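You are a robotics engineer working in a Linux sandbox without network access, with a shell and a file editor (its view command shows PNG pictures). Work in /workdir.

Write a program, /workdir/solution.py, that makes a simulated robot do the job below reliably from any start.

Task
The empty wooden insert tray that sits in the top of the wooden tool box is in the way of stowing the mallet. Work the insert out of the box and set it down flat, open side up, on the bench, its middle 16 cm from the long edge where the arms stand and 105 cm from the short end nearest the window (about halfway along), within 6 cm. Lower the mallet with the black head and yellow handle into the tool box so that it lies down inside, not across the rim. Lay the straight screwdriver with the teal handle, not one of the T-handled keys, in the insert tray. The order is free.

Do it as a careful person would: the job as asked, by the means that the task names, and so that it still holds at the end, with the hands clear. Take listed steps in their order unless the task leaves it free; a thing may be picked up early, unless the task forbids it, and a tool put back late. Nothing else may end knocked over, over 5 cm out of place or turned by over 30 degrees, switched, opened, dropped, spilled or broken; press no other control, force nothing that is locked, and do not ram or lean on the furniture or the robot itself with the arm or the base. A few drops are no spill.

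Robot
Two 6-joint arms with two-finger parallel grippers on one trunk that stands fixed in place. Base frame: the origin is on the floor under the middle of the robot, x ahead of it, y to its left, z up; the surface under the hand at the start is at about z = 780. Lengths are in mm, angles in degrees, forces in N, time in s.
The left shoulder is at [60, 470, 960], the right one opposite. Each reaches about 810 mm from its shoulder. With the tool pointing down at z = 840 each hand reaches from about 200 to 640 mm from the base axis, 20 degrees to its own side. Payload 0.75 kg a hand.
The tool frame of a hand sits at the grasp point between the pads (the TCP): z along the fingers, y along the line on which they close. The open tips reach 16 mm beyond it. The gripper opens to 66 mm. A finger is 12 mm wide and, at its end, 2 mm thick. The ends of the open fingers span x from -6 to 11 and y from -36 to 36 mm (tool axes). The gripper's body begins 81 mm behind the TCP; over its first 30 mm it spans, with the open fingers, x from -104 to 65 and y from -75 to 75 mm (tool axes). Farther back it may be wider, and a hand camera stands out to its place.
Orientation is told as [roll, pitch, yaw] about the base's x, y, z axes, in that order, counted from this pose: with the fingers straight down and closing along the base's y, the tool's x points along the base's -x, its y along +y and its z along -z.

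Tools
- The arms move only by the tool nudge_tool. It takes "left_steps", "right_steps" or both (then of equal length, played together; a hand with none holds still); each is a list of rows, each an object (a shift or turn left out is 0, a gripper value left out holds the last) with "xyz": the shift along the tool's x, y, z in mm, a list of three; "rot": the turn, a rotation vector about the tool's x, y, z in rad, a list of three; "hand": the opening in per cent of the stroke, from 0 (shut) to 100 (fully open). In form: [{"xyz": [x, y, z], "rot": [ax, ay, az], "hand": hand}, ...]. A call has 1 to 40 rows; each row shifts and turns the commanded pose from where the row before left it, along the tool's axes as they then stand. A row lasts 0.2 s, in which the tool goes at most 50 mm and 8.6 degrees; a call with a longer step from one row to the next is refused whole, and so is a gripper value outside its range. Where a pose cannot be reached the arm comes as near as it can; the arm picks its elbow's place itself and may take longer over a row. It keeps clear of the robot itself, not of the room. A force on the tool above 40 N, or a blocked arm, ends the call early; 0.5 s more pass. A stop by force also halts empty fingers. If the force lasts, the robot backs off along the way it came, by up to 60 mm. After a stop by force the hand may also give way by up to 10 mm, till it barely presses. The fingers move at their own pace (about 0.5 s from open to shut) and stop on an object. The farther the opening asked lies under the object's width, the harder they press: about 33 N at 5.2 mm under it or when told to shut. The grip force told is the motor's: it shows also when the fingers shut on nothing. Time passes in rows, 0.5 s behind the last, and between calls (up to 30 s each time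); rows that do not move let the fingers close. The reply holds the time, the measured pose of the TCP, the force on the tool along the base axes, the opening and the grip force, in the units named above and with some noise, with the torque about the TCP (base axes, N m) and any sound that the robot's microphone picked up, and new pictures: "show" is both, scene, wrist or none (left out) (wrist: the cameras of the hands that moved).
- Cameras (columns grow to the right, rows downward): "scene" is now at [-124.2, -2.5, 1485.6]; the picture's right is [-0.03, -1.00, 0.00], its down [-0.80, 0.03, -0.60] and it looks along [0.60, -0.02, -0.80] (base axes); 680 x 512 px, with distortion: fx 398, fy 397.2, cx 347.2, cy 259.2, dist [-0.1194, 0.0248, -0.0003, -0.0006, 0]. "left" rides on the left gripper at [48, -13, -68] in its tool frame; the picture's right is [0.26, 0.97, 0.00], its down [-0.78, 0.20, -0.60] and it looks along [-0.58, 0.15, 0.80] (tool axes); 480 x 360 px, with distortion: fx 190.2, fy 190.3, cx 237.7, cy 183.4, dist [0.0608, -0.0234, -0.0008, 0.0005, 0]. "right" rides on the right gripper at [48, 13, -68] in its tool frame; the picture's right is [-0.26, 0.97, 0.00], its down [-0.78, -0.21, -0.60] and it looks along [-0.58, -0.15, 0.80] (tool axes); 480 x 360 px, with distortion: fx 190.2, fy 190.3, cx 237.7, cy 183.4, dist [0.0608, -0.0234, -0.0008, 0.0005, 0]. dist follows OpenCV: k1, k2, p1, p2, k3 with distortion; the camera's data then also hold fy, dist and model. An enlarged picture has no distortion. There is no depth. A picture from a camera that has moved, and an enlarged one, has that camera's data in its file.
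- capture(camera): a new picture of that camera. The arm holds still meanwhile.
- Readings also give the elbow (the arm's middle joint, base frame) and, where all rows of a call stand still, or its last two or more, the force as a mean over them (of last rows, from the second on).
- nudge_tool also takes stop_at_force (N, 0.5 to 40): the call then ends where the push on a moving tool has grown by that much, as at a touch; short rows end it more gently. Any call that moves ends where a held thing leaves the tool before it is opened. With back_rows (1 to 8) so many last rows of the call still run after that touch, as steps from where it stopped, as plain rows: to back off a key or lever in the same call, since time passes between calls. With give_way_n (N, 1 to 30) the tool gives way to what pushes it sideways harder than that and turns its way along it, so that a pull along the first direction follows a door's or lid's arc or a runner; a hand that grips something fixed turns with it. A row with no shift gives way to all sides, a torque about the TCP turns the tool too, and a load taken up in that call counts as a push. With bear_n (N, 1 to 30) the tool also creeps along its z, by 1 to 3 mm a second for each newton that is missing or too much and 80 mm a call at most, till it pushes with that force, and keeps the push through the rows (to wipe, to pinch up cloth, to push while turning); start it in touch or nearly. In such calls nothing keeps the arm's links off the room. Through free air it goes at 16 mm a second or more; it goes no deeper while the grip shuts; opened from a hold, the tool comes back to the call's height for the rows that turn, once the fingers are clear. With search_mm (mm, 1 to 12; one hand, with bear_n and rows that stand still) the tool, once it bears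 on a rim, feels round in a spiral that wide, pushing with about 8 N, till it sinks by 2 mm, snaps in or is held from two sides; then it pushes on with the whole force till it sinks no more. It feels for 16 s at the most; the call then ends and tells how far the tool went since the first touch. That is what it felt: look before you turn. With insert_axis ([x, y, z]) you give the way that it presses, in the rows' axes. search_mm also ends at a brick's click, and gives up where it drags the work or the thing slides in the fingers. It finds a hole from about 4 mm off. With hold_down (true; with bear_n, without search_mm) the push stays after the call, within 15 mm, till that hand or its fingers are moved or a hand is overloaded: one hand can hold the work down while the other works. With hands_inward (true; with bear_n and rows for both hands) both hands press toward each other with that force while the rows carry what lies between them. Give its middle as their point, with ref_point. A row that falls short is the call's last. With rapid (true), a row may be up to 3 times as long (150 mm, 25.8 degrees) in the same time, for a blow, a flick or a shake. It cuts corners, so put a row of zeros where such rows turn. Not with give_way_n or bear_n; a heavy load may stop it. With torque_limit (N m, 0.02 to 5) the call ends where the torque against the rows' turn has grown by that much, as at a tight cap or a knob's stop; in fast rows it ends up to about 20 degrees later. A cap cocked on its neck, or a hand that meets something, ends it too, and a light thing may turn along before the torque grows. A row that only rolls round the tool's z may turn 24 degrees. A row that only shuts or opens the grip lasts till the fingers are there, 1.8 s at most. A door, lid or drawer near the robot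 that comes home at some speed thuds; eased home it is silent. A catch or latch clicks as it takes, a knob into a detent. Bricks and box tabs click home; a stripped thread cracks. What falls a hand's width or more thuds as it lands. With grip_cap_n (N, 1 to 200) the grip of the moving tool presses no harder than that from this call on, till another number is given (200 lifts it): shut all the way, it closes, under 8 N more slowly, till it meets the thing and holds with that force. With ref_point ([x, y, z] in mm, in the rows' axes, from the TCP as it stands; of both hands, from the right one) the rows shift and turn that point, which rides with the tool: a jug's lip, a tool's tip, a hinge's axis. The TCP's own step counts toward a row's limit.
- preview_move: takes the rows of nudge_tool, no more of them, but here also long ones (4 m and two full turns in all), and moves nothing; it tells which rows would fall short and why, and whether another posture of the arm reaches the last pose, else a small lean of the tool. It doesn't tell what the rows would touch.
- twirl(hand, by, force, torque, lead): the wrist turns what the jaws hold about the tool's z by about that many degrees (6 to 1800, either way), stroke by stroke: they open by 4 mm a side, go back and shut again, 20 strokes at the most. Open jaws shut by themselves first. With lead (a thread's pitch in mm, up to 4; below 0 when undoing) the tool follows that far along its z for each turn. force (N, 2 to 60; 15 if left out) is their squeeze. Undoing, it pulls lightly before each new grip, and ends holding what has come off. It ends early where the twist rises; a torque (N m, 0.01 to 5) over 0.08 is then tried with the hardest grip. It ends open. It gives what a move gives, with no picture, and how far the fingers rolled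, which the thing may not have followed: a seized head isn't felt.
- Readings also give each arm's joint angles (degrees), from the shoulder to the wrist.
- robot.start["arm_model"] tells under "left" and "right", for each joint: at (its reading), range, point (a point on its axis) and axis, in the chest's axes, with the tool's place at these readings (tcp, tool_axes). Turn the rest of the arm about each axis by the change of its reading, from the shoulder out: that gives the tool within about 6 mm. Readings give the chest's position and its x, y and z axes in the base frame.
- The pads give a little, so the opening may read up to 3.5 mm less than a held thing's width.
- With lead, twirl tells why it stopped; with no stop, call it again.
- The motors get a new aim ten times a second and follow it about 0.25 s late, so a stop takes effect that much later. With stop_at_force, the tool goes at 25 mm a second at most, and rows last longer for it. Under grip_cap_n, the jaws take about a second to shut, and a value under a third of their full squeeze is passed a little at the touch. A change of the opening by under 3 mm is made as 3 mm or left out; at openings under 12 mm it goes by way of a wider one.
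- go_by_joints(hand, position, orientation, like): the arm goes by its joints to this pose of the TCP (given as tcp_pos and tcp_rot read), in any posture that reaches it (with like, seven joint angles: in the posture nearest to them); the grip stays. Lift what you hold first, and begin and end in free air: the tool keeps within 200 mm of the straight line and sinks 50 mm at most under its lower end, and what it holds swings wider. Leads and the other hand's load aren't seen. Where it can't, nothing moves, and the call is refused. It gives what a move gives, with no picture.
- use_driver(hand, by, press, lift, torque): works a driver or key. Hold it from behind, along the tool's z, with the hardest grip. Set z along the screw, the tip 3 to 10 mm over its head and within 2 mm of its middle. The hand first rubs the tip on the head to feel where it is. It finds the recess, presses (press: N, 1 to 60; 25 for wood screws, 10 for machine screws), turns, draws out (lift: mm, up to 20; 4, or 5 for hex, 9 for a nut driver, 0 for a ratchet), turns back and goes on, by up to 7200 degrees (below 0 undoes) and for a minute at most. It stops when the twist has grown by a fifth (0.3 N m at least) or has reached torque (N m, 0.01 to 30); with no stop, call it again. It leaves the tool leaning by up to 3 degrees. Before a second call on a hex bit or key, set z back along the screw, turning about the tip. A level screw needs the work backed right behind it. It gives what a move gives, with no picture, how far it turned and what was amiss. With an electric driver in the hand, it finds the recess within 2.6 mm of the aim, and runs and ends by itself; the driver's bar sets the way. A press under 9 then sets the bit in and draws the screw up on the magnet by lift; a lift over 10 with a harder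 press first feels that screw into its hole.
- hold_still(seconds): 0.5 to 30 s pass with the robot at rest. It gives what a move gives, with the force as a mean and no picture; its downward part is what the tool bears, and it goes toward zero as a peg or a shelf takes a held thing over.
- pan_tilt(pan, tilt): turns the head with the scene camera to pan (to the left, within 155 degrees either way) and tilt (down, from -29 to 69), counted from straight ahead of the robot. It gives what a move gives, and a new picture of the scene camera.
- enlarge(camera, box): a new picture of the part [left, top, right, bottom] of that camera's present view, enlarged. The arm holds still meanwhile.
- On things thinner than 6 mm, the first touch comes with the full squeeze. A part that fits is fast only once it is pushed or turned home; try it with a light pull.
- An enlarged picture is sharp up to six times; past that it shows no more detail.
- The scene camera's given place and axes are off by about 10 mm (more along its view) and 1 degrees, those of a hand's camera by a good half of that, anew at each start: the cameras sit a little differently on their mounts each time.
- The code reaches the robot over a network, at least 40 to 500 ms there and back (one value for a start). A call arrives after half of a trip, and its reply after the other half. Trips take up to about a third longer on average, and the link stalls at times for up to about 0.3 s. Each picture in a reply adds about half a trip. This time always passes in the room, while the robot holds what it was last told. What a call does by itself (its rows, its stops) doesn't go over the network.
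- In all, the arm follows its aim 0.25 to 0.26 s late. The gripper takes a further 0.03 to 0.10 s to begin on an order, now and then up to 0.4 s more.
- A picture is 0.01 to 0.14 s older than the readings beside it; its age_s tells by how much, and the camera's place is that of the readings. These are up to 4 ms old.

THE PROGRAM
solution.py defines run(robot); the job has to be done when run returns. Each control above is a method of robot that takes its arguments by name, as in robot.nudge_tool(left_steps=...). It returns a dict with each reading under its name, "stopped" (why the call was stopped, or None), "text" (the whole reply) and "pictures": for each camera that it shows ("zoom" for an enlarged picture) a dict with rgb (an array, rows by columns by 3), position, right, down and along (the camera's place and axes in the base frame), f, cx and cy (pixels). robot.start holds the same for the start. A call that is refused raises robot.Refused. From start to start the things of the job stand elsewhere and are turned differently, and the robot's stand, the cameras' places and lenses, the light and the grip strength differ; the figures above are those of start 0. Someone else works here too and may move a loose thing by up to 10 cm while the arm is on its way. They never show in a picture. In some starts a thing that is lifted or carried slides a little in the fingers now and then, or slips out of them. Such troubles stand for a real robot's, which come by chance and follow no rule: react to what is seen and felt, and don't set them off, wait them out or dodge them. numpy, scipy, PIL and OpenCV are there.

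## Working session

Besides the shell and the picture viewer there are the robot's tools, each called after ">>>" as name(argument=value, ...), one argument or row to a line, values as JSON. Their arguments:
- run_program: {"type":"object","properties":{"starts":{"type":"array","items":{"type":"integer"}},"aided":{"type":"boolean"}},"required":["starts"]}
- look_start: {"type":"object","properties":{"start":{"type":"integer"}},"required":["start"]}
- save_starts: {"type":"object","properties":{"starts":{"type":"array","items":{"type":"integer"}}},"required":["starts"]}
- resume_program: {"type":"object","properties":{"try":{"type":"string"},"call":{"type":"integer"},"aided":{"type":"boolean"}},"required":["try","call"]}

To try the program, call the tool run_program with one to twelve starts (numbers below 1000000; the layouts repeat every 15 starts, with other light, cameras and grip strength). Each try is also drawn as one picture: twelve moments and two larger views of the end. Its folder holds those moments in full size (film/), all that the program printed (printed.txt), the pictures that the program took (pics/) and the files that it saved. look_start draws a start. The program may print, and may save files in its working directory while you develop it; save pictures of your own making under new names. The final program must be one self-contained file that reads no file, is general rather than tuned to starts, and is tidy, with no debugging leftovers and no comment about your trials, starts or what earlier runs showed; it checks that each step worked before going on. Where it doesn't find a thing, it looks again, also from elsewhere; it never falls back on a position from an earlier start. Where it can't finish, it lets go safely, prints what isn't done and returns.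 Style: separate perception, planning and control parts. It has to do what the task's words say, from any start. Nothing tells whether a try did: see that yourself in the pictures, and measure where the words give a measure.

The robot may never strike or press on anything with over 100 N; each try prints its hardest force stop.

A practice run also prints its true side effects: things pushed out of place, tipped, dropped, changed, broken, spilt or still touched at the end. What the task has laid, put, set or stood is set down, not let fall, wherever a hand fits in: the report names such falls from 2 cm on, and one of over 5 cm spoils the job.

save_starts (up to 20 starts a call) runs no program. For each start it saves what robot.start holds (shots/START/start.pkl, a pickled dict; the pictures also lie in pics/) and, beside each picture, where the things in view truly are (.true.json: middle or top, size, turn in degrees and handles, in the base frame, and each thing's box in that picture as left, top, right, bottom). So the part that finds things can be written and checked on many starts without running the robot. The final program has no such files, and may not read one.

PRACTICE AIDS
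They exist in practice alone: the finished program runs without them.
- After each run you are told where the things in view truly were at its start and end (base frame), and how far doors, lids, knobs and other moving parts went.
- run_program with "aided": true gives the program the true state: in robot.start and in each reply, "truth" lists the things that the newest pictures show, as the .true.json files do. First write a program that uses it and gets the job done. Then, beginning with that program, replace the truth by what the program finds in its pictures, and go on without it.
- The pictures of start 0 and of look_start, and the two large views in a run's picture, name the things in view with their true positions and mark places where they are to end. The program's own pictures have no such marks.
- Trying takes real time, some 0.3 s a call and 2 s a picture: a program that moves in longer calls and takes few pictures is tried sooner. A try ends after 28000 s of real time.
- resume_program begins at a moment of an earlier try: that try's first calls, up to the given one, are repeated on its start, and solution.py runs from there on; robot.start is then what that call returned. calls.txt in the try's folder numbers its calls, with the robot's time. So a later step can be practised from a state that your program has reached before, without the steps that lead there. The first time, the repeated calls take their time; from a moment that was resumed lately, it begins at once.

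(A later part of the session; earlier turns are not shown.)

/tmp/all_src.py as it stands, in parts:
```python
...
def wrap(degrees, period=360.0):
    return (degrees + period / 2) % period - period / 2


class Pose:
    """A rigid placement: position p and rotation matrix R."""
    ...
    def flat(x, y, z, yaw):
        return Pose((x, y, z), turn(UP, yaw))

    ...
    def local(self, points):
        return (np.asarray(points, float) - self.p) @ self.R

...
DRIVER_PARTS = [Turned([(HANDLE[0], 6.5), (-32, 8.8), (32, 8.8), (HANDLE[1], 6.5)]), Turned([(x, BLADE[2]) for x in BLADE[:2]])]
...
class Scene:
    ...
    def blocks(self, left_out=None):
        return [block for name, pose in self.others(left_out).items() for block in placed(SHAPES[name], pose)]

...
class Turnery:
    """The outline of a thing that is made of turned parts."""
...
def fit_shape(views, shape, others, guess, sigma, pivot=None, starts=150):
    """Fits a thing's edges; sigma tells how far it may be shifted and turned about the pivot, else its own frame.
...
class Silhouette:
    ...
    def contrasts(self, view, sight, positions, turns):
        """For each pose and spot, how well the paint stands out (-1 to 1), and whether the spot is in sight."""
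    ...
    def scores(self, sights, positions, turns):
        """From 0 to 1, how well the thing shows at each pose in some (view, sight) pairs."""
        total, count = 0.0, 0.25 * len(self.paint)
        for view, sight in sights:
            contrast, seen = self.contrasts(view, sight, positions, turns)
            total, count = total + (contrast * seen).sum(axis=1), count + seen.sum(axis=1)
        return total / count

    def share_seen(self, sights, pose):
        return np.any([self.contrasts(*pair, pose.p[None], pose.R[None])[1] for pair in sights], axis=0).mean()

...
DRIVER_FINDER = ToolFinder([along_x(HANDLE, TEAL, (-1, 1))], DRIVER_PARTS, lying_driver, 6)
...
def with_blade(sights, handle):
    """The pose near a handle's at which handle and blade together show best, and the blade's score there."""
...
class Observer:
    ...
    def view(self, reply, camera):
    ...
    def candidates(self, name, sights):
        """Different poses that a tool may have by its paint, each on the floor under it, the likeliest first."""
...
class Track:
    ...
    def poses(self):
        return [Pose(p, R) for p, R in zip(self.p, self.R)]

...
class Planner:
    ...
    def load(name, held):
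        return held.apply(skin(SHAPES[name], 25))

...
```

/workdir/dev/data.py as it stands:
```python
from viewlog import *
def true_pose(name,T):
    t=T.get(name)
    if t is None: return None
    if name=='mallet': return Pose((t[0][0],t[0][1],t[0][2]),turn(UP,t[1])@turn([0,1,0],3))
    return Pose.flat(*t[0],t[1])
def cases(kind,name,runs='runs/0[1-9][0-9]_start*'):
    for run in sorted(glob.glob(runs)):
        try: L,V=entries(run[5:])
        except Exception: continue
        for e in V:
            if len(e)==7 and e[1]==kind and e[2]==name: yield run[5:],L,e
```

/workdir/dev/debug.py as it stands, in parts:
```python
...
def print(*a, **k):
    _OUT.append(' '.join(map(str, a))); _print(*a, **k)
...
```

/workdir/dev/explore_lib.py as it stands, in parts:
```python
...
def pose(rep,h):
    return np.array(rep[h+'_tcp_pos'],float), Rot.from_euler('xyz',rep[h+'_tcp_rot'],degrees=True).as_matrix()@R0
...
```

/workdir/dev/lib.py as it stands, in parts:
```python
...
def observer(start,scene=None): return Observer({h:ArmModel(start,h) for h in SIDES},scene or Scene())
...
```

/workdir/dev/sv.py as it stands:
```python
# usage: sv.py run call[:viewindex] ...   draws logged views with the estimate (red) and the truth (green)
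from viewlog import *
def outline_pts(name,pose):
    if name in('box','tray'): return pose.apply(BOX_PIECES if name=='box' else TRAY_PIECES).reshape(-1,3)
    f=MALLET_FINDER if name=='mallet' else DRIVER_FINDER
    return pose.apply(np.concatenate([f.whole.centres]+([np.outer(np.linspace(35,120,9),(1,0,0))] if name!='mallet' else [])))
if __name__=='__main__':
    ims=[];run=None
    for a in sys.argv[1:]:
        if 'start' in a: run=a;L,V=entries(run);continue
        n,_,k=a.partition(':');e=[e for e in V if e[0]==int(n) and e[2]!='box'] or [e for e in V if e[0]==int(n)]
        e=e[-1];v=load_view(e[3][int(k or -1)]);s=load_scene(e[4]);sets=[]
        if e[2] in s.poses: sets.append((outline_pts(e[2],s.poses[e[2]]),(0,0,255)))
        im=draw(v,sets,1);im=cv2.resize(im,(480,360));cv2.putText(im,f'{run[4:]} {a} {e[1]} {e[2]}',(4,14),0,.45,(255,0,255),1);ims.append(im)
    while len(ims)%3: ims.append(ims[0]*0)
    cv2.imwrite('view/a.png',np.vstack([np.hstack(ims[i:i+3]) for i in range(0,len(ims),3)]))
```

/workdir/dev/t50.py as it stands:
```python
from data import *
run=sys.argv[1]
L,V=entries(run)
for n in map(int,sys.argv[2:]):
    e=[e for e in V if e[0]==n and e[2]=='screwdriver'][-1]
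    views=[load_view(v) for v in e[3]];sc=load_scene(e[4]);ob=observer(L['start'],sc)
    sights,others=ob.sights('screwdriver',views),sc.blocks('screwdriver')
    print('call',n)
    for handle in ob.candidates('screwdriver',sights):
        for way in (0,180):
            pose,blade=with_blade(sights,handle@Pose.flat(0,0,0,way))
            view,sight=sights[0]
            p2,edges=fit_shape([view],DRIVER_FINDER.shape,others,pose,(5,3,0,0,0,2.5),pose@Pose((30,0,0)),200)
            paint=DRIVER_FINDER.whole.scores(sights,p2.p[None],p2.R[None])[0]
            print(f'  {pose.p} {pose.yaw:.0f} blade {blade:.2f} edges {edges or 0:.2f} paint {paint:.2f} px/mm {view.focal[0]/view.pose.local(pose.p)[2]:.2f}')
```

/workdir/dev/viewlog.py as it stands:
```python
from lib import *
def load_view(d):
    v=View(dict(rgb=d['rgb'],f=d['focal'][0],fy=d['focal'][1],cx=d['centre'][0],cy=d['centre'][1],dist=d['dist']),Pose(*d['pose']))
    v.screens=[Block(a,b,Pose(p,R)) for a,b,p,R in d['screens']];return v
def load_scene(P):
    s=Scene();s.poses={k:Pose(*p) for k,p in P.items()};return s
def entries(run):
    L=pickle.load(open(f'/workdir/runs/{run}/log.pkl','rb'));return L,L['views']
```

```bash
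cd /workdir && cat src/60_grasps.py
```

```text
# ----------------------------------------------------------------------------
# Planning: how to take each thing and where to put it
# ----------------------------------------------------------------------------

LEAST_EASE = 0.2
FINGER_ROOM = 62.0
BALANCE = 54.0  # along the mallet's handle
LANE, HANDY_AHEAD = 250.0, 80.0  # the mallet lies handy in a lane along the box's end, a little beyond the box's middle
BENCH_BLOCK = Block((-2000, -2000, BENCH_Z - 100), (2000, 2000, BENCH_Z))


@dataclass
class Pick:
    """A grip: the jaws come in opened so far from that distance, shut at tool and then carry the thing by shift.

    The thing then has the pose held in the tool frame.
    """
    tool: Pose
    held: Pose
    opening: float
    distance: float
    shift: np.ndarray
    cost: float

    @property
    def ready(self):
        return backed(self.tool, self.distance)

    @property
    def carried(self):
        return self.tool.shifted(self.shift)


@dataclass
class Place:
    """Poses of the thing: above its place, and at rest."""
    above: Pose
    rest: Pose
    cost: float


def pinching(point, yaw, pitch, roll, opening, floor):
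    """A leaning tool with its lowest fingertip on the floor and the middle of its pads on either side of the point."""
    tool = leaning_tool(point, yaw, pitch, roll)
    tool = tool.shifted(UP * (floor - tool.apply(fingertips(opening))[:, 2].min()))
    pinch = tool.apply((PAD_MIDDLE, 0, 0))
    pinch += tool.R[:, 2] * (pinch[2] - point[2]) / -tool.R[2, 2]
    return tool.shifted((point - pinch) * [1, 1, 0])


def tray_picks(scene, offsets=(0,)):
    """Pinches on a wall, so far from its middle, with the tool leaning along that wall."""
    tray = scene.poses["tray"]
    rise = max(45.0, BENCH_Z + BOX_HEIGHT + 28 - tray.p[2]) if scene.tray_seated else 45.0
    for side, offset, flip, pitch in itertools.product(range(4), offsets, (0, 180), range(-35, 36, 5)):
        middle = direction(90 * side) * (TRAY_HALF[side % 2] - TRAY_WALL / 2) + direction(90 * side + 90) * offset
        tool = pinching(middle + (TRAY_WALL + TRAY_HEIGHT) / 2 * UP, 90 * side + 90 + flip, pitch, 0, 0, TRAY_WALL)
        cost = 0.004 * abs(pitch) + 0.002 * abs(offset) + 0.03 * (side % 2 == 0) + 0.05 * (tray.R @ tool.R[:, 0] @ (1, 0, 0) > 0.5)
        yield Pick(tray @ tool, tool.inverse(), 40.0, 55.0, rise * UP, cost)


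def tray_slide(scene):
    """How far the seated tray must slide along the ledges to leave finger room at the end that faces its goal."""
    box = scene.poses["box"]
    toward = np.sign(box.local(scene.tray_goal)[1])
    room = BOX_INNER[1] - TRAY_HALF[1] - toward * box.local(scene.poses["tray"].p)[1]
    return -toward * max(FINGER_ROOM - room, 0.0) * box.R[:, 1]


def tray_pulls(scene):
    for pick in tray_picks(scene, (0, -25, 25, -45, 45, -60, 60)):
        yield replace(pick, shift=tray_slide(scene))


def tray_places(scene, held):
    """Near the goal, and leaving the fingers room beside a screwdriver that lies close."""
    goal, yaw = scene.tray_goal, scene.bench.yaw
    offsets = [(x, y) for x in (-24, -12, 0, 12, 24) for y in (-24, -12, 0, 12, 24) if np.hypot(x, y) < 36]
    for (x, y), quarter in itertools.product(offsets, range(4)):
        rest = Pose(goal + scene.bench.R @ (x, y, 0), turn(UP, yaw + 90 * quarter))
        cost = (np.hypot(x, y) / 60) ** 2 + 0.1 * abs(wrap(rest.yaw - scene.poses["tray"].yaw)) / 90
        if "screwdriver" in scene.poses and not scene.lies_in("screwdriver", "tray"):
            cost += 0.01 * max(0.0, 60 - TRAY_BLOCKS[0].placed(rest).distance(scene.poses["screwdriver"].p))
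        yield Place(rest.shifted(60 * UP), rest, cost)


def mallet_pinches(scene, alongs, skews, leans, opening, shift):
    """Pinches on the mallet's handle that keep the fingers off its head."""
    mallet, fingers = scene.poses["mallet"], skin(finger_blocks(opening), 8)
    for along, flip, skew, (pitch, roll) in itertools.product(alongs, (0, 180), skews, leans):
        tool = pinching(mallet.apply((along, 0, 0)), mallet.yaw + flip + skew, pitch, roll, opening, mallet.p[2] - HEAD_RADIUS)
        x, y, z = mallet.local(tool.apply(fingers)).T
        gap = np.maximum(np.hypot(x, z) - HEAD_RADIUS, np.abs(y) - HEAD_HALF).min()
        if gap > 2:
            cost = 0.003 * abs(pitch) + 0.00008 * roll ** 2 + 0.008 * abs(skew) + 0.03 * max(0.0, 7 - gap)
            yield along, Pick(tool, tool.inverse() @ mallet, opening, 70.0, shift, cost)


def mallet_picks(scene):
    """Grips near the mallet's balance point that fit into the box."""
    leans = [(pitch, 0) for pitch in range(-35, 36, 5)]
    for along, pick in mallet_pinches(scene, (BALANCE, BALANCE + 4, BALANCE + 9), (0,), leans, 62.0, 40.0 * UP):
        yield replace(pick, cost=pick.cost + 0.015 * (along - BALANCE))


def mallet_slide(scene):
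    """The shift that brings the mallet nearest to lying handy, keeping it clear and within a lane along the box's end."""
    box, mallet = scene.poses["box"], scene.poses["mallet"]
    grip, points = mallet.apply((BALANCE, 0, 0)), mallet.apply(skin(MALLET_BLOCKS, 25))
    side = np.sign(box.local(grip)[1])
    full = (box.apply((HANDY_AHEAD, side * (BOX_HALF[1] + LANE / 2), 0)) - grip) * [1, 1, 0]
    full[0] = min(0.0, max(full[0], STAND_FRONT + 40 - points[:, 0].min()))
    shifts = [full * (x, y, 0) for x, y in itertools.product(np.linspace(0, 1, 9), repeat=2)]
    for shift in sorted(shifts, key=lambda shift: np.linalg.norm(full - shift)):
        way = points + np.linspace(0, 1, 20)[:, None, None] * shift
        gaps, out = Room.nearest(scene.blocks("mallet"), way), (side * box.local(way)[..., 1]).max(axis=1)
        if gaps.min() > min(gaps[0] - 4, 25) and out[-1] <= max(out[0] + 4, BOX_HALF[1] + LANE):
            return shift
    return np.zeros(3)


def mallet_pulls(scene):
    """Grips for drawing the mallet over the bench. As it is not lifted, they may lean far and lie anywhere on the handle."""
    leans = [(pitch, roll) for pitch, roll in itertools.product(range(-48, 49, 8), repeat=2) if np.hypot(pitch, roll) < 58]
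    for along, pick in mallet_pinches(scene, (BALANCE, 64, 80, 150, 220), (0, -12, 12, -25, 25), leans, 44.0, mallet_slide(scene)):
        yield replace(pick, cost=pick.cost + 0.002 * (along - BALANCE))


def mallet_places(scene, held):
    """Lengthwise in the box; where the reach is short the head dips in first."""
    box = scene.poses["box"]
    middle = (CAP[1] - HEAD_RADIUS) / 2
    for end, shift, across, dip, skew in itertools.product((90, -90), (0, 8, -8), (0, -10), (0, 10, 20, 30), (0, -6, 6)):
        head = direction(end) * shift + (across, 0, 0) - direction(end + skew) * middle
        rest = box @ lying_mallet(head[0], head[1], end + skew, BOX_FLOOR)
        above = Pose(rest.p, rest.R @ turn([0, 1, 0], -dip - MALLET_DROOP))
        above.p[2] = box.p[2] + BOX_HEIGHT + HEAD_RADIUS + 25
        yield Place(above, rest, 0.004 * (abs(shift) + abs(across) + dip + 2 * abs(skew)))


def driver_picks(scene):
    """Pinches on the handle; jaws that come in askew turn the screwdriver as they shut."""
    driver = scene.poses["screwdriver"]
    floor = driver.p[2] - HANDLE[2]
    for along, flip, pitch, roll, skew in itertools.product(
            (6, -18, 22), (0, 180), range(-40, 41, 10), (0, -10, 10, -18, 18), (0, -15, 15, -30, 30)):
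        point = driver.apply((along, 0, 0))
        opening = 46.0 if roll == 0 else 36.0
        tool = pinching(point, driver.yaw + flip + skew, pitch, roll, opening, floor)
        turned = Pose(point - direction(driver.yaw + skew) * along, turn(UP, driver.yaw + skew))
        cost = 0.003 * abs(pitch) + 0.0009 * roll ** 2 + 0.00025 * skew ** 2 + 0.004 * abs(along - 6)
        yield Pick(tool, tool.inverse() @ turned, opening, 60.0, 40.0 * UP, cost)


def driver_places(scene, held):
    tray = scene.poses["tray"]
    middle = (BLADE[1] + HANDLE[0]) / 2
    for yaw, shift in itertools.product(range(0, 360, 15), (0, 15, -15)):
        origin = direction(yaw) * (shift - middle)
        rest = tray @ lying_driver(origin[0], origin[1], yaw, TRAY_WALL)
        yield Place(rest.shifted(50 * UP), rest, 0.003 * abs(shift) + 0.001 * abs(wrap(yaw - 45, 90)))


class Planner:
    """Chooses grips, places, viewpoints and routes for one arm."""

    def __init__(self, model, scene):
        self.model, self.scene = model, scene

    def surroundings(self, name, at):
        """Splits what surrounds a thing at a place into walls, and surfaces that it may rest on."""
        walls, close = list(STAND_BLOCKS), [BENCH_BLOCK]
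        for other, pose in self.scene.others(name).items():
            blocks = placed(SHAPES[other], pose)
            if other in ("box", "tray") and self.scene.holds(other, at.p):
                close.append(blocks.pop(0))
            walls += blocks
        return walls, close

    @staticmethod
    def load(name, held):
        return held.apply(skin(SHAPES[name], 25))

    def pick_ease(self, name, pick, wanted):
        walls, close = self.surroundings(name, self.scene.poses[name])
        thing = placed(SHAPES[name], self.scene.poses[name])
        ease = Room(self.model, walls, close + thing, pick.opening).ease([pick.ready, pick.tool], wanted)
        if ease <= wanted:
            return ease
        lifts = pick.shift[2] > 0
        room = Room(self.model, walls, close, pick.opening, ample_reach=LIFTING_REACH if lifts and name == "mallet" else AMPLE_REACH)
        return min(ease, room.ease([pick.tool, pick.carried] + ([] if lifts else [backed(pick.carried, pick.distance)]), wanted))

    def winding(self, start, goal):
        """The cost of the wrist's roll between two tool poses, which has to go the long way round its end stop."""
        first, last = (self.model.joints(tool.p[None], tool.R[None])[0][0, -1] for tool in (start, goal))
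        return 0.002 * max(0.0, abs(last - first) - 130)

    def best_place(self, name, held, places, start, limit=np.inf, per_mm=0.0):
        """The place with the lowest price for a tool that starts at that pose, and that price; lack of room counts toward it."""
        best, load, grip = None, self.load(name, held), held.inverse()
        rooms = {}
        for place in sorted(places(self.scene, held), key=lambda place: place.cost):
            cost = place.cost + per_mm * sum(start.gap(place.above @ grip))
            cost += self.winding(start, place.above @ grip) if cost < limit else 0.0
            if cost >= limit:
                continue
            key = tuple(self.scene.holds(case, place.rest.p) for case in ("box", "tray"))
            if key not in rooms:
                rooms[key] = Room(self.model, *self.surroundings(name, place.rest), 40.0, load)
            wanted = max(LEAST_EASE, 1 + cost - limit)
            ease = rooms[key].ease([place.above @ grip, place.rest @ grip], wanted)
            if ease > wanted:
                best, limit = place, cost + 1 - ease
        return best, limit

    def best_pick(self, name, picks, places=None, near=None):
        """The grip that best serves both taking the thing and putting it in one of the places, and its price."""
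        options = []
        reach_only = Room(self.model, [])
        for pick in picks(self.scene):
            reach = min(1.0, reach_only.reach(Track([pick.ready, pick.tool, pick.carried], 100.0)).min())
            cost = pick.cost + (0.0 if near is None else 0.002 * sum(near.gap(pick.ready)))
            if reach > LEAST_EASE:
                options.append((cost + 1 - reach, cost, pick))
        best, limit, tried = None, np.inf, 0
        for bound, cost, pick in sorted(options, key=lambda option: option[0]):
            if bound >= limit or tried > (15 if best else 60):
                break
            ease = self.pick_ease(name, pick, max(LEAST_EASE, 1 + cost - limit))
            price = cost + 1 - ease
            if ease <= LEAST_EASE or price >= limit:
                continue
            tried += 1
            place, extra = self.best_place(name, pick.held, places, pick.carried, limit - price) if places else (True, 0.0)
            if place:
                best, limit = pick, price + extra
        return best, limit

    def route(self, start, goal, opening, name=None, held=None):
        """A way between two tool poses; name and held tell what is carried."""
        walls = STAND_BLOCKS + [BENCH_BLOCK] + self.scene.blocks(name)
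        room = Room(self.model, walls, (), opening, held and self.load(name, held))
        return plan_route(room, start, goal, 18.0, 90) or plan_route(room, start, goal, 8.0, 150)

    def viewpoint(self, view, points):
        """The tool pose from which the hand's camera, which took that view, sees the points best, and its worth."""
        room, blocks = Room(self.model, STAND_BLOCKS + self.scene.blocks()), self.scene.blocks()
        camera = copy.copy(view)
        camera.screens = placed(finger_blocks(STROKE), self.model.camera.inverse())
        best, most = None, 0.0
        for way, reach, height, spin, pitch in itertools.product(
                range(-60, 61, 15), (300, 400, 480, 550), (200, 280), (-60, 0, 60, 140, -140), (0, 20)):
            position = self.model.shoulder * [1, 1, 0] + direction(way) * reach + (BENCH_Z + height) * UP
            tool = leaning_tool(position, way + 180, pitch) @ Pose.flat(0, 0, 0, spin)
            if room.reach(Track([tool]))[0] < 0.6:
                continue
            camera.pose = tool @ self.model.camera
            closeness = np.minimum(1, 300 / np.linalg.norm(points - camera.pose.p, axis=1)) ** 2
            worth = (closeness * camera.shows(points, blocks, 15)).sum() * (1 - 0.001 * abs(spin))
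            if worth > most and room.gap(Track([tool]))[0] > 50:
                best, most = tool, worth
        return best, most
```

```bash
cd /workdir && grep -h "screwdriver" runs/022_start127/dbg.txt | tail -9 | cut -c1-60; grep -h "screwdriver" runs/022_start128/dbg.txt | tail -11 | cut -c1-60; grep -h "screwdriver" runs/022_start126/dbg.txt | head -9 | cut -c1-60
```

```text
[119] locate screwdriver False
[120] locate screwdriver False
[121] locate screwdriver False
[124] locate screwdriver False
[128] locate screwdriver False
[132] locate screwdriver False
[136] locate screwdriver False
[140] locate screwdriver False
Not done: the screwdriver does not lie in the tray.
[147] locate screwdriver False [570.1 395.1 789. ] -94.9 ERR
Trying again: the screwdriver is not where it was.
[151] locate screwdriver False
[152] locate screwdriver False
[153] locate screwdriver False
[156] locate screwdriver False
[160] locate screwdriver False
[164] locate screwdriver False
[168] locate screwdriver False
[172] locate screwdriver False
Not done: the screwdriver does not lie in the tray.
[15] locate screwdriver False
[16] locate screwdriver False
[17] locate screwdriver False
[18] locate screwdriver False
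[21] locate screwdriver False
[25] locate screwdriver False
[29] locate screwdriver False
[33] locate screwdriver False
[36] locate screwdriver False
```

```bash
cd /workdir && python dev/sv.py 022_start127 118 124 132 022_start128 147 151 156 022_start126 15 21 022_start120 136; cd dev; python t50.py 022_start127 118 124 | awk '/call/||$0~/paint 0.[4-9]/'; python t50.py 022_start128 147 151 156| awk '/call/||$0~/paint 0.[4-9]/'
```

```text
call 118
  [582.1 371.9 789. ] 97 blade 0.00 edges 0.67 paint 0.63 px/mm 1.70
  [579.1 371.5 789. ] -81 blade 0.13 edges 0.36 paint 0.63 px/mm 1.71
call 124
  [583.8 375.1 789. ] 102 blade -1.00 edges 0.86 paint 0.67 px/mm 0.80
  [583.8 375.1 789. ] -78 blade 0.00 edges 0.55 paint 0.66 px/mm 0.80
  [752.2  44.4 789. ] 6 blade 0.00 edges 0.00 paint 0.54 px/mm 0.41
  [752.2  44.4 789. ] -174 blade 0.00 edges 0.35 paint 0.53 px/mm 0.41
call 147
  [569.  347.8 789. ] -95 blade -1.00 edges 0.82 paint 0.62 px/mm 1.85
  [569.  347.8 789. ] 85 blade 0.00 edges 0.49 paint 0.62 px/mm 1.85
call 151
  [564.8 342.3 789. ] -96 blade -1.00 edges 0.91 paint 0.65 px/mm 1.58
  [564.8 342.3 789. ] 85 blade 0.18 edges 0.47 paint 0.65 px/mm 1.58
call 156
  [566.3 347.6 789. ] 80 blade 0.04 edges 0.36 paint 0.65 px/mm 0.80
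  [566.3 347.6 789. ] -94 blade 0.53 edges 0.80 paint 0.65 px/mm 0.80
  [702.8 119.6 789. ] -174 blade 0.00 edges 0.27 paint 0.54 px/mm 0.49
  [703.  114.6 789. ] 10 blade 0.12 edges 0.00 paint 0.50 px/mm 0.48
```

View /workdir/view/a.png

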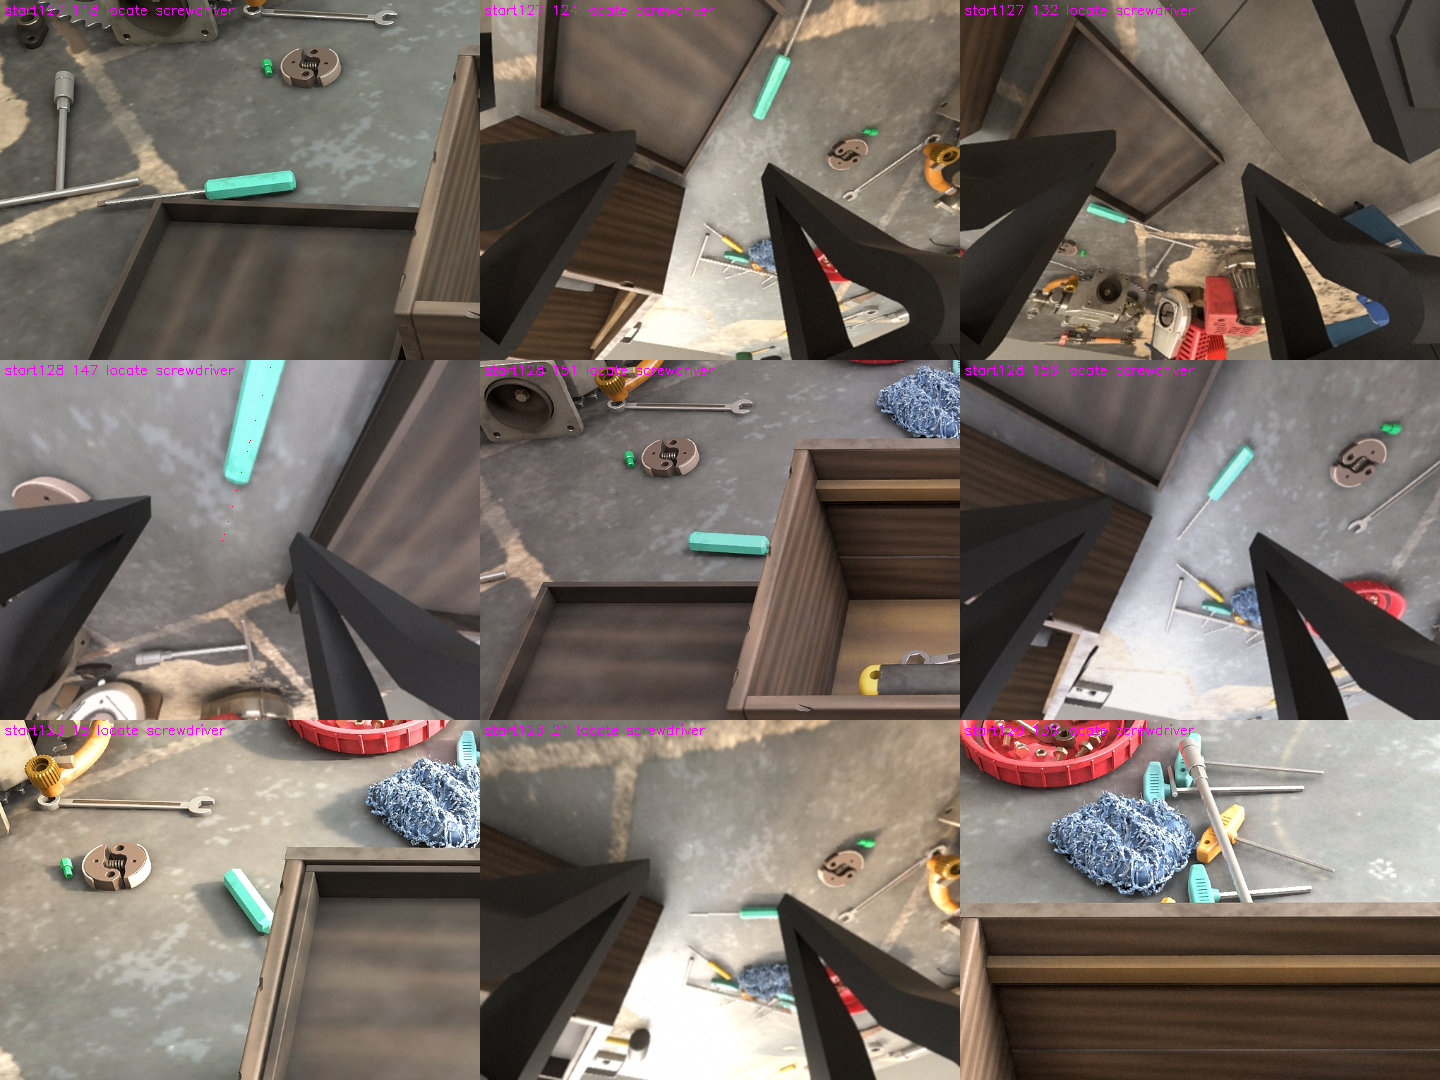

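```bash
cd /workdir && cat > dev/t51.py <<'E'
from data import *
import multiprocessing as mp,os
HANDLE_SHAPE=Turnery(DRIVER_PARTS[:1])
def work(run):
    out=[];seen=set()
    try: L,V=entries(run)
    except Exception: return out
    for e in V:
        if len(e)!=7 or e[1]!='locate' or e[2]!='screwdriver' or e[6]['screwdriver'] is None: continue
        n,kind,name,vs,P,a,T=e
        views=[load_view(v) for v in vs];wrist=views[0].size[0]==480
        key=(T[name][0].round(-1).tobytes(),(views[0].pose.p/40).round().tobytes(),(views[0].pose.R[:,2]*15).round().tobytes(),(views[0].centre/60).round().tobytes())
        if key in seen: continue
        seen.add(key)
        sc=load_scene(P);ob=observer(L['start'],sc);t=true_pose(name,T);sc.poses.pop(name,None)
        sights,others=ob.sights(name,views),sc.blocks(name);view,sight=sights[0]
        tshare=DRIVER_FINDER.whole.share_seen(sights,t);hit=False
        for handle in ob.candidates(name,sights):
            p2,edges=fit_shape([view],HANDLE_SHAPE,others,handle,(5,3,0,0,0,4),None,200)
            paint=DRIVER_FINDER.whole.scores(sights,handle.p[None],handle.R[None])[0]
            c,s=DRIVER_FINDER.whole.contrasts(view,sight,handle.p[None],handle.R[None])
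            blades=[with_blade(sights,handle@Pose.flat(0,0,0,way)) for way in (0,180)]
            d=t.local(handle.p);true=abs(d[0])<45 and abs(d[1])<25
            hit|=true
            out.append(dict(run=run,n=n,wrist=wrist,true=true,d=d,dyaw=wrap(handle.yaw-t.yaw),d2=t.local(p2.p),dyaw2=wrap(p2.yaw-t.yaw),edges=edges,paint=paint,share=s.mean(),c=c[0],s=s[0],
                blades=[b[1] for b in blades],byaw=[wrap(b[0].yaw-t.yaw) for b in blades],res=view.focal[0]/view.pose.local(handle.p)[2],p=handle.p))
        if not hit and tshare>0.3: out.append(dict(run=run,n=n,wrist=wrist,miss=True,share=tshare,res=view.focal[0]/view.pose.local(t.p)[2]))
    return out
if __name__=='__main__':
    runs=[r[5:] for r in sorted(glob.glob('runs/0[12][0-9]_start*'))]
    with mp.Pool(2) as p: R=sum(p.map(work,runs,1),[])
    pickle.dump(R,open('/tmp/t51.pkl','wb'));print(len(R))
E
cd /workdir && time OMP_NUM_THREADS=1 OPENBLAS_NUM_THREADS=1 python dev/t51.py
```

```text
390
real	0m41.693s
user	1m19.135s
sys	0m2.209s
```

```bash
cd /workdir && cat > dev/t52.py <<'E'
import pickle,numpy as np
np.set_printoptions(precision=2,suppress=True,linewidth=200)
R=pickle.load(open('/tmp/t51.pkl','rb'))
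print('miss',[(r['run'][4:],r['n'],round(r['share'],2),round(r['res'],2)) for r in R if r.get('miss')])
R=[r for r in R if not r.get('miss')]
def mc(r): return (r['c']*r['s']).sum()/max(r['s'].sum(),1)
def row(r): return f"{r['run'][9:]}:{r['n']} {'W' if r['wrist'] else 'H'} res {r['res']:.2f} sh {r['share']:.2f} paint {r['paint']:.2f} mc {mc(r):.2f} e {r['edges'] or 0:.2f} b {np.array(r['blades'])} d {r['d'][:2].round()} {r['dyaw']:.0f}"
T=[r for r in R if r['true']];F=[r for r in R if not r['true']]
print(len(T),len(F))
for w in (False,True):
    print('TRUE wrist',w,np.percentile([r['paint'] for r in T if r['wrist']==w],[0,5,25,50,100]),np.percentile([r['edges'] or 0 for r in T if r['wrist']==w],[0,5,25,50,100]))
    for r in sorted([r for r in T if r['wrist']==w],key=lambda r:r['paint']+.5*(r['edges'] or 0))[:14]: print('  ',row(r))
    print('FALSE')
    for r in sorted([r for r in F if r['wrist']==w],key=lambda r:-r['paint']-.5*(r['edges'] or 0))[:10]: print('  ',row(r),r['p'][:2].round())
E
python dev/t52.py
```

```text
miss []
164 226
TRUE wrist False [0.22 0.26 0.49 0.63 0.73] [0.   0.   0.   0.79 0.96]
   5:16 H res 0.39 sh 1.00 paint 0.22 mc 0.26 e 0.00 b [0.   0.03] d [ 42. -23.] 125
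   129:17 H res 1.91 sh 0.11 paint 0.24 mc 0.77 e 0.00 b [-1. -1.] d [31. -9.] -153
   48:16 H res 1.73 sh 0.11 paint 0.26 mc 0.84 e 0.00 b [-1. -1.] d [-34.  -1.] 125
   45:16 H res 0.37 sh 1.00 paint 0.27 mc 0.35 e 0.00 b [0.17 0.  ] d [ 35. -19.] -49
   48:17 H res 1.63 sh 0.39 paint 0.28 mc 0.46 e 0.00 b [ 0. -1.] d [ 35. -11.] 150
   63:16 H res 1.69 sh 0.17 paint 0.31 mc 0.78 e 0.00 b [-1. -1.] d [-1. 18.] 145
   123:18 H res 1.57 sh 0.50 paint 0.32 mc 0.48 e 0.00 b [ 0. -1.] d [-35.  -3.] 21
   45:167 H res 0.40 sh 0.58 paint 0.33 mc 0.44 e 0.00 b [ 0. -1.] d [-42.  -8.] 33
   120:15 H res 1.80 sh 1.00 paint 0.23 mc 0.28 e 0.21 b [0.09 0.  ] d [ 35. -19.] -54
   46:15 H res 1.66 sh 1.00 paint 0.26 mc 0.33 e 0.18 b [ 0. -1.] d [ 30. -10.] -42
   123:16 H res 1.65 sh 0.22 paint 0.36 mc 0.77 e 0.00 b [-1.   0.2] d [-8. 14.] 163
   48:16 H res 0.34 sh 0.44 paint 0.39 mc 0.56 e 0.00 b [ 0. -1.] d [25. -4.] 155
   120:137 H res 1.83 sh 0.28 paint 0.42 mc 0.79 e 0.00 b [-1. -1.] d [-4.  2.] 2
   63:18 H res 1.66 sh 0.25 paint 0.43 mc 0.85 e 0.00 b [-1.  0.] d [-13.   7.] 177
FALSE
   63:16 H res 1.51 sh 1.00 paint 0.36 mc 0.45 e 0.71 b [0.   0.64] d [ 208. -126.] 13 [772. 103.]
   62:15 H res 1.45 sh 0.69 paint 0.42 mc 0.57 e 0.60 b [ 0.59 -1.  ] d [-199.  136.] -29 [854. 133.]
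   123:15 H res 1.40 sh 0.67 paint 0.41 mc 0.57 e 0.61 b [ 0.4 -1. ] d [ 239. -145.] 127 [801.  80.]
   63:18 H res 1.47 sh 1.00 paint 0.36 mc 0.45 e 0.71 b [0.   0.62] d [ 208. -125.] 12 [772. 103.]
   120:136 H res 1.73 sh 1.00 paint 0.36 mc 0.45 e 0.67 b [0.48 0.  ] d [-217. -310.] 92 [775.  88.]
   48:16 H res 1.50 sh 1.00 paint 0.35 mc 0.44 e 0.67 b [0.   0.58] d [ 212. -138.] 13 [775.  90.]
   5:62 H res 0.36 sh 0.50 paint 0.68 mc 0.81 e 0.00 b [-1.    0.49] d [299. 191.] -142 [646.  48.]
   127:119 H res 1.46 sh 1.00 paint 0.33 mc 0.41 e 0.69 b [0.71 0.  ] d [-355. -211.] 83 [872.  83.]
   45:16 H res 0.34 sh 0.28 paint 0.67 mc 0.78 e 0.00 b [ 0.33 -1.  ] d [-242. -158.] -81 [645.  47.]
   45:167 H res 0.34 sh 0.28 paint 0.67 mc 0.78 e 0.00 b [ 0.52 -1.  ] d [-381.  -18.] -130 [646.  48.]
TRUE wrist True [0.23 0.35 0.55 0.64 0.71] [0.   0.   0.   0.74 0.98]
   131:48 W res 0.77 sh 1.00 paint 0.23 mc 0.29 e 0.00 b [0. 0.] d [ 37. -24.] -79
   126:72 W res 0.30 sh 0.36 paint 0.33 mc 0.55 e 0.00 b [ 0.22 -1.  ] d [-14.  14.] -137
   83:29 W res 0.64 sh 0.19 paint 0.34 mc 0.77 e 0.00 b [-1.  0.] d [12. 19.] 113
   126:36 W res 0.30 sh 0.44 paint 0.38 mc 0.60 e 0.00 b [ 0.48 -1.  ] d [-15.   9.] -146
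   122:124 W res 1.11 sh 1.00 paint 0.40 mc 0.50 e 0.00 b [0.87 0.  ] d [-7.  1.] 4
   126:123 W res 0.30 sh 0.47 paint 0.40 mc 0.61 e 0.00 b [ 0.51 -1.  ] d [ 2. 23.] -154
   126:60 W res 0.58 sh 0.42 paint 0.43 mc 0.69 e 0.00 b [-1.  0.] d [-31.  20.] 136
   63:113 W res 1.97 sh 0.69 paint 0.32 mc 0.43 e 0.25 b [-1.  0.] d [-43.  14.] 167
   83:29 W res 0.64 sh 0.36 paint 0.47 mc 0.80 e 0.00 b [0.76 0.  ] d [-6. -9.] 0
   68:251 W res 0.65 sh 0.33 paint 0.48 mc 0.83 e 0.00 b [ 0.9 -1. ] d [ -4. -16.] 11
   129:124 W res 1.28 sh 0.86 paint 0.36 mc 0.46 e 0.31 b [-1. -1.] d [-28.  -2.] 13
   120:141 W res 0.76 sh 0.47 paint 0.53 mc 0.81 e 0.00 b [-1.   0.9] d [-5.  1.] 178
   127:132 W res 0.52 sh 0.44 paint 0.53 mc 0.83 e 0.00 b [-1. -1.] d [-7.  5.] 174
   83:21 W res 0.82 sh 1.00 paint 0.35 mc 0.43 e 0.48 b [-1.    0.46] d [ -7. -10.] 167
FALSE
   126:123 W res 0.34 sh 1.00 paint 0.60 mc 0.75 e 0.00 b [0.   0.57] d [ 70. 207.] -13 [708.  45.]
   126:36 W res 0.34 sh 1.00 paint 0.60 mc 0.75 e 0.00 b [0.54 0.38] d [ 69. 205.] 168 [707.  47.]
   126:72 W res 0.34 sh 1.00 paint 0.58 mc 0.72 e 0.00 b [0.64 0.  ] d [ 81. 215.] 164 [703.  31.]
   123:37 W res 0.41 sh 0.67 paint 0.56 mc 0.77 e 0.00 b [ 0.38 -1.  ] d [  88. -175.] 11 [648.  66.]
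   128:156 W res 0.49 sh 1.00 paint 0.54 mc 0.68 e 0.00 b [0.   0.12] d [206. 148.] -83 [703. 119.]
   131:48 W res 0.49 sh 1.00 paint 0.53 mc 0.66 e 0.00 b [0.   0.55] d [-158.  -40.] 75 [751. 126.]
   128:20 W res 0.48 sh 1.00 paint 0.53 mc 0.66 e 0.00 b [0. 0.] d [255. 153.] 103 [705. 118.]
   83:21 W res 0.46 sh 1.00 paint 0.53 mc 0.66 e 0.00 b [0.38 0.  ] d [262. 151.] 111 [706. 113.]
   127:124 W res 0.41 sh 1.00 paint 0.53 mc 0.66 e 0.00 b [0. 0.] d [-366.  -86.] -86 [752.  44.]
   131:21 W res 0.48 sh 1.00 paint 0.52 mc 0.66 e 0.00 b [0.48 0.  ] d [-158.  -42.] -95 [752. 125.]
```

```bash
cd /workdir && cat > dev/t52.py <<'E'
import pickle,numpy as np
np.set_printoptions(precision=2,suppress=True,linewidth=200)
R=[r for r in pickle.load(open('/tmp/t51.pkl','rb')) if not r.get('miss')]
def mc(r): return (r['c']*r['s']).sum()/max(r['s'].sum(),1)
def row(r): return f"{r['run'][9:]}:{r['n']} {'W' if r['wrist'] else 'H'} res {r['res']:.2f} sh {r['share']:.2f} p {r['paint']:.2f} mc {mc(r):.2f} e {r['edges'] or 0:.2f} b {np.array(r['blades'])}"
best={}
for r in R:
    if r['true']:
        k=(r['run'],r['n'],r['res']>0.45 or r['wrist'])
        if k not in best or r['paint']>best[k]['paint']: best[k]=r
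T=list(best.values());F=[r for r in R if not r['true']]
for lo,hi in ((0,.45),(.45,.6),(.6,1.0),(1,9)):
    t=[r for r in T if lo<r['res']<=hi];f=[r for r in F if lo<r['res']<=hi]
    print('RES',lo,hi,len(t),len(f))
    for r in sorted(t,key=lambda r:r['paint'])[:(4 if hi<1 else 16)]: print('  T',row(r),r['d'][:2].round(),round(r['dyaw']))
    for r in sorted(f,key=lambda r:-r['paint'])[:(3 if hi<1 else 5)]: print('  F',row(r),r['p'][:2].round())
t=[r for r in T if r['res']>.5 and r['share']>.6]
print('edges',np.percentile([r['edges'] or 0 for r in t],[0,5,10,25,50]))
print('right way blade',np.percentile([r['blades'][int(abs(r['byaw'][1])<90)] for r in t],[0,10,25,30,40,50]),'wrong',np.percentile([r['blades'][int(abs(r['byaw'][1])>90)] for r in t],[0,10,50,90,95,100]))
for r in t:
    i=int(abs(r['byaw'][1])<90)
    if -1<r['blades'][i]<.5 or r['blades'][1-i]>.3 or (r['blades'][i]<0 and r['blades'][1-i]<0): print('  B',row(r),i)
E
python dev/t52.py
```

```text
RES 0 0.45 20 90
  T 126:72 W res 0.30 sh 0.36 p 0.33 mc 0.55 e 0.00 b [ 0.22 -1.  ] [-14.  14.] -137
  T 126:36 W res 0.30 sh 0.44 p 0.38 mc 0.60 e 0.00 b [ 0.48 -1.  ] [-15.   9.] -146
  T 126:123 W res 0.30 sh 0.47 p 0.40 mc 0.61 e 0.00 b [ 0.51 -1.  ] [ 2. 23.] -154
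  T 48:16 H res 0.35 sh 0.33 p 0.47 mc 0.67 e 0.00 b [ 0. -1.] [-41. -16.] 40
  F 5:62 H res 0.36 sh 0.50 p 0.68 mc 0.81 e 0.00 b [-1.    0.49] [646.  48.]
  F 45:16 H res 0.34 sh 0.28 p 0.67 mc 0.78 e 0.00 b [ 0.33 -1.  ] [645.  47.]
  F 45:167 H res 0.34 sh 0.28 p 0.67 mc 0.78 e 0.00 b [ 0.52 -1.  ] [646.  48.]
RES 0.45 0.6 7 15
  T 127:132 W res 0.52 sh 0.44 p 0.53 mc 0.83 e 0.00 b [-1. -1.] [-7.  5.] 174
  T 123:37 W res 0.48 sh 1.00 p 0.61 mc 0.76 e 0.00 b [0.07 0.72] [-3.  9.] -179
  T 128:164 W res 0.59 sh 1.00 p 0.62 mc 0.77 e 0.00 b [0.02 0.45] [-10.  -7.] -179
  T 127:140 W res 0.59 sh 0.94 p 0.65 mc 0.82 e 0.00 b [-1.  0.] [-8.  4.] 0
  F 128:156 W res 0.49 sh 1.00 p 0.54 mc 0.68 e 0.00 b [0.   0.12] [703. 119.]
  F 131:48 W res 0.49 sh 1.00 p 0.53 mc 0.66 e 0.00 b [0.   0.55] [751. 126.]
  F 128:20 W res 0.48 sh 1.00 p 0.53 mc 0.66 e 0.00 b [0. 0.] [705. 118.]
RES 0.6 1.0 19 7
  T 83:21 W res 0.82 sh 1.00 p 0.35 mc 0.43 e 0.48 b [-1.    0.46] [ -7. -10.] 167
  T 83:29 W res 0.64 sh 0.36 p 0.47 mc 0.80 e 0.00 b [0.76 0.  ] [-6. -9.] 0
  T 68:251 W res 0.65 sh 0.33 p 0.48 mc 0.83 e 0.00 b [ 0.9 -1. ] [ -4. -16.] 11
  T 120:141 W res 0.76 sh 0.47 p 0.53 mc 0.81 e 0.00 b [-1.   0.9] [-5.  1.] 178
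  T 126:21 W res 0.61 sh 0.72 p 0.61 mc 0.82 e 0.00 b [-1.    0.54] [-1. -2.] -179
  T 126:108 W res 0.62 sh 0.72 p 0.61 mc 0.82 e 0.00 b [-1.    0.47] [ 1. -5.] -180
  T 126:60 W res 0.60 sh 0.72 p 0.61 mc 0.82 e 0.00 b [-1.    0.47] [-2.  1.] -180
  T 63:21 W res 0.67 sh 1.00 p 0.64 mc 0.80 e 0.00 b [0.73 0.  ] [-7.  8.] 2
  T 128:20 W res 0.87 sh 1.00 p 0.64 mc 0.80 e 0.86 b [ 0.67 -1.  ] [-7. -6.] 0
  T 123:21 W res 0.64 sh 1.00 p 0.64 mc 0.80 e 0.00 b [0.   0.72] [-3.  7.] -178
  T 63:110 W res 0.67 sh 1.00 p 0.64 mc 0.80 e 0.00 b [0.   0.69] [-5. 13.] -179
  T 53:18 W res 0.81 sh 1.00 p 0.65 mc 0.81 e 0.90 b [0.  0.7] [-2. -3.] 179
  T 128:156 W res 0.80 sh 1.00 p 0.65 mc 0.82 e 0.80 b [0.04 0.53] [-11.  -7.] -180
  T 131:21 W res 0.72 sh 1.00 p 0.66 mc 0.82 e 0.00 b [0.   0.88] [11.  1.] 180
  T 131:48 W res 0.74 sh 1.00 p 0.66 mc 0.83 e 0.00 b [0.89 0.  ] [11.  1.] 0
  T 68:243 W res 0.79 sh 1.00 p 0.66 mc 0.83 e 0.00 b [-1.    0.92] [ -3. -12.] -179
  F 131:157 W res 0.63 sh 1.00 p 0.34 mc 0.42 e 0.00 b [0.17 0.  ] [752. 138.]
  F 50:117 W res 0.94 sh 0.19 p 0.33 mc 0.74 e 0.00 b [-1.  0.] [671. 406.]
  F 131:157 W res 0.61 sh 1.00 p 0.32 mc 0.40 e 0.00 b [0. 0.] [732. 116.]
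  F 129:104 W res 0.89 sh 0.19 p 0.31 mc 0.71 e 0.00 b [-1.  0.] [704. 436.]
  F 68:251 W res 0.65 sh 0.28 p 0.30 mc 0.57 e 0.00 b [-1.  0.] [717. 476.]
RES 1 9 98 114
  T 129:17 H res 1.91 sh 0.11 p 0.24 mc 0.77 e 0.00 b [-1. -1.] [31. -9.] -153
  T 48:16 H res 1.73 sh 0.11 p 0.26 mc 0.84 e 0.00 b [-1. -1.] [-34.  -1.] 125
  T 63:16 H res 1.69 sh 0.17 p 0.31 mc 0.78 e 0.00 b [-1. -1.] [-1. 18.] 145
  T 123:16 H res 1.65 sh 0.22 p 0.36 mc 0.77 e 0.00 b [-1.   0.2] [-8. 14.] 163
  T 122:124 W res 1.11 sh 1.00 p 0.40 mc 0.50 e 0.00 b [0.87 0.  ] [-7.  1.] 4
  T 47:119 W res 1.14 sh 1.00 p 0.41 mc 0.51 e 0.84 b [0.9 0. ] [-6. 12.] -3
  T 122:15 H res 1.41 sh 0.67 p 0.41 mc 0.56 e 0.86 b [0.11 0.89] [5. 1.] -179
  T 120:137 H res 1.83 sh 0.28 p 0.42 mc 0.79 e 0.00 b [-1. -1.] [-4.  2.] 2
  T 63:18 H res 1.66 sh 0.25 p 0.43 mc 0.85 e 0.00 b [-1.  0.] [-13.   7.] 177
  T 126:18 H res 1.84 sh 0.28 p 0.46 mc 0.88 e 0.00 b [-1. -1.] [-0. -6.] -179
  T 123:17 H res 1.61 sh 0.31 p 0.47 mc 0.86 e 0.00 b [-1. -1.] [-8.  4.] 179
  T 131:157 W res 1.30 sh 1.00 p 0.49 mc 0.61 e 0.65 b [ 0. -1.] [ 5. 10.] 180
  T 121:137 W res 1.91 sh 0.61 p 0.50 mc 0.70 e 0.52 b [ 0.27 -1.  ] [-31.  -1.] 8
  T 126:17 H res 1.83 sh 0.50 p 0.50 mc 0.75 e 0.87 b [-1. -1.] [-2. -6.] -179
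  T 62:15 H res 1.59 sh 0.53 p 0.50 mc 0.74 e 0.00 b [0.03 0.92] [ 3. -0.] -179
  T 126:15 H res 1.83 sh 0.69 p 0.53 mc 0.72 e 0.88 b [ 0. -1.] [13. -1.] -178
  F 63:16 H res 1.62 sh 0.50 p 0.55 mc 0.82 e 0.00 b [ 0.1 -1. ] [646.  60.]
  F 63:18 H res 1.58 sh 0.50 p 0.55 mc 0.82 e 0.00 b [-1.    0.39] [646.  60.]
  F 120:136 H res 1.87 sh 0.50 p 0.54 mc 0.82 e 0.00 b [ 0.28 -1.  ] [647.  49.]
  F 120:138 H res 1.87 sh 0.50 p 0.54 mc 0.82 e 0.00 b [ 0. -1.] [647.  49.]
  F 123:16 H res 1.57 sh 0.39 p 0.52 mc 0.85 e 0.00 b [ 0.38 -1.  ] [645.  57.]
edges [0.   0.   0.   0.74 0.84]
right way blade [-1.   -1.   -1.   -1.    0.51  0.75] wrong [-1.   -1.   -1.    0.05  0.11  0.2 ]
  B 50:138 W res 1.59 sh 0.94 p 0.65 mc 0.82 e 0.74 b [-1. -1.] 0
  B 53:132 W res 1.40 sh 1.00 p 0.67 mc 0.84 e 0.87 b [-1. -1.] 1
  B 68:232 W res 1.42 sh 1.00 p 0.66 mc 0.82 e 0.85 b [-1. -1.] 1
  B 62:142 W res 1.46 sh 1.00 p 0.68 mc 0.85 e 0.89 b [-1. -1.] 1
  B 83:21 W res 0.82 sh 1.00 p 0.35 mc 0.43 e 0.48 b [-1.    0.46] 1
  B 121:137 W res 1.91 sh 0.61 p 0.50 mc 0.70 e 0.52 b [ 0.27 -1.  ] 0
  B 122:148 W res 1.39 sh 1.00 p 0.66 mc 0.82 e 0.88 b [-1. -1.] 1
  B 123:159 W res 1.43 sh 1.00 p 0.69 mc 0.86 e 0.91 b [-1. -1.] 0
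  B 126:60 W res 0.60 sh 0.72 p 0.61 mc 0.82 e 0.00 b [-1.    0.47] 1
  B 126:108 W res 0.62 sh 0.72 p 0.61 mc 0.82 e 0.00 b [-1.    0.47] 1
  B 127:118 H res 1.70 sh 0.72 p 0.65 mc 0.87 e 0.72 b [0.   0.13] 0
  B 128:164 W res 0.59 sh 1.00 p 0.62 mc 0.77 e 0.00 b [0.02 0.45] 1
  B 129:124 W res 1.70 sh 0.97 p 0.67 mc 0.84 e 0.86 b [-1. -1.] 1
  B 131:177 W res 1.76 sh 0.83 p 0.66 mc 0.86 e 0.83 b [-1. -1.] 1
  B 133:153 W res 1.46 sh 1.00 p 0.69 mc 0.86 e 0.88 b [-1. -1.] 1
```

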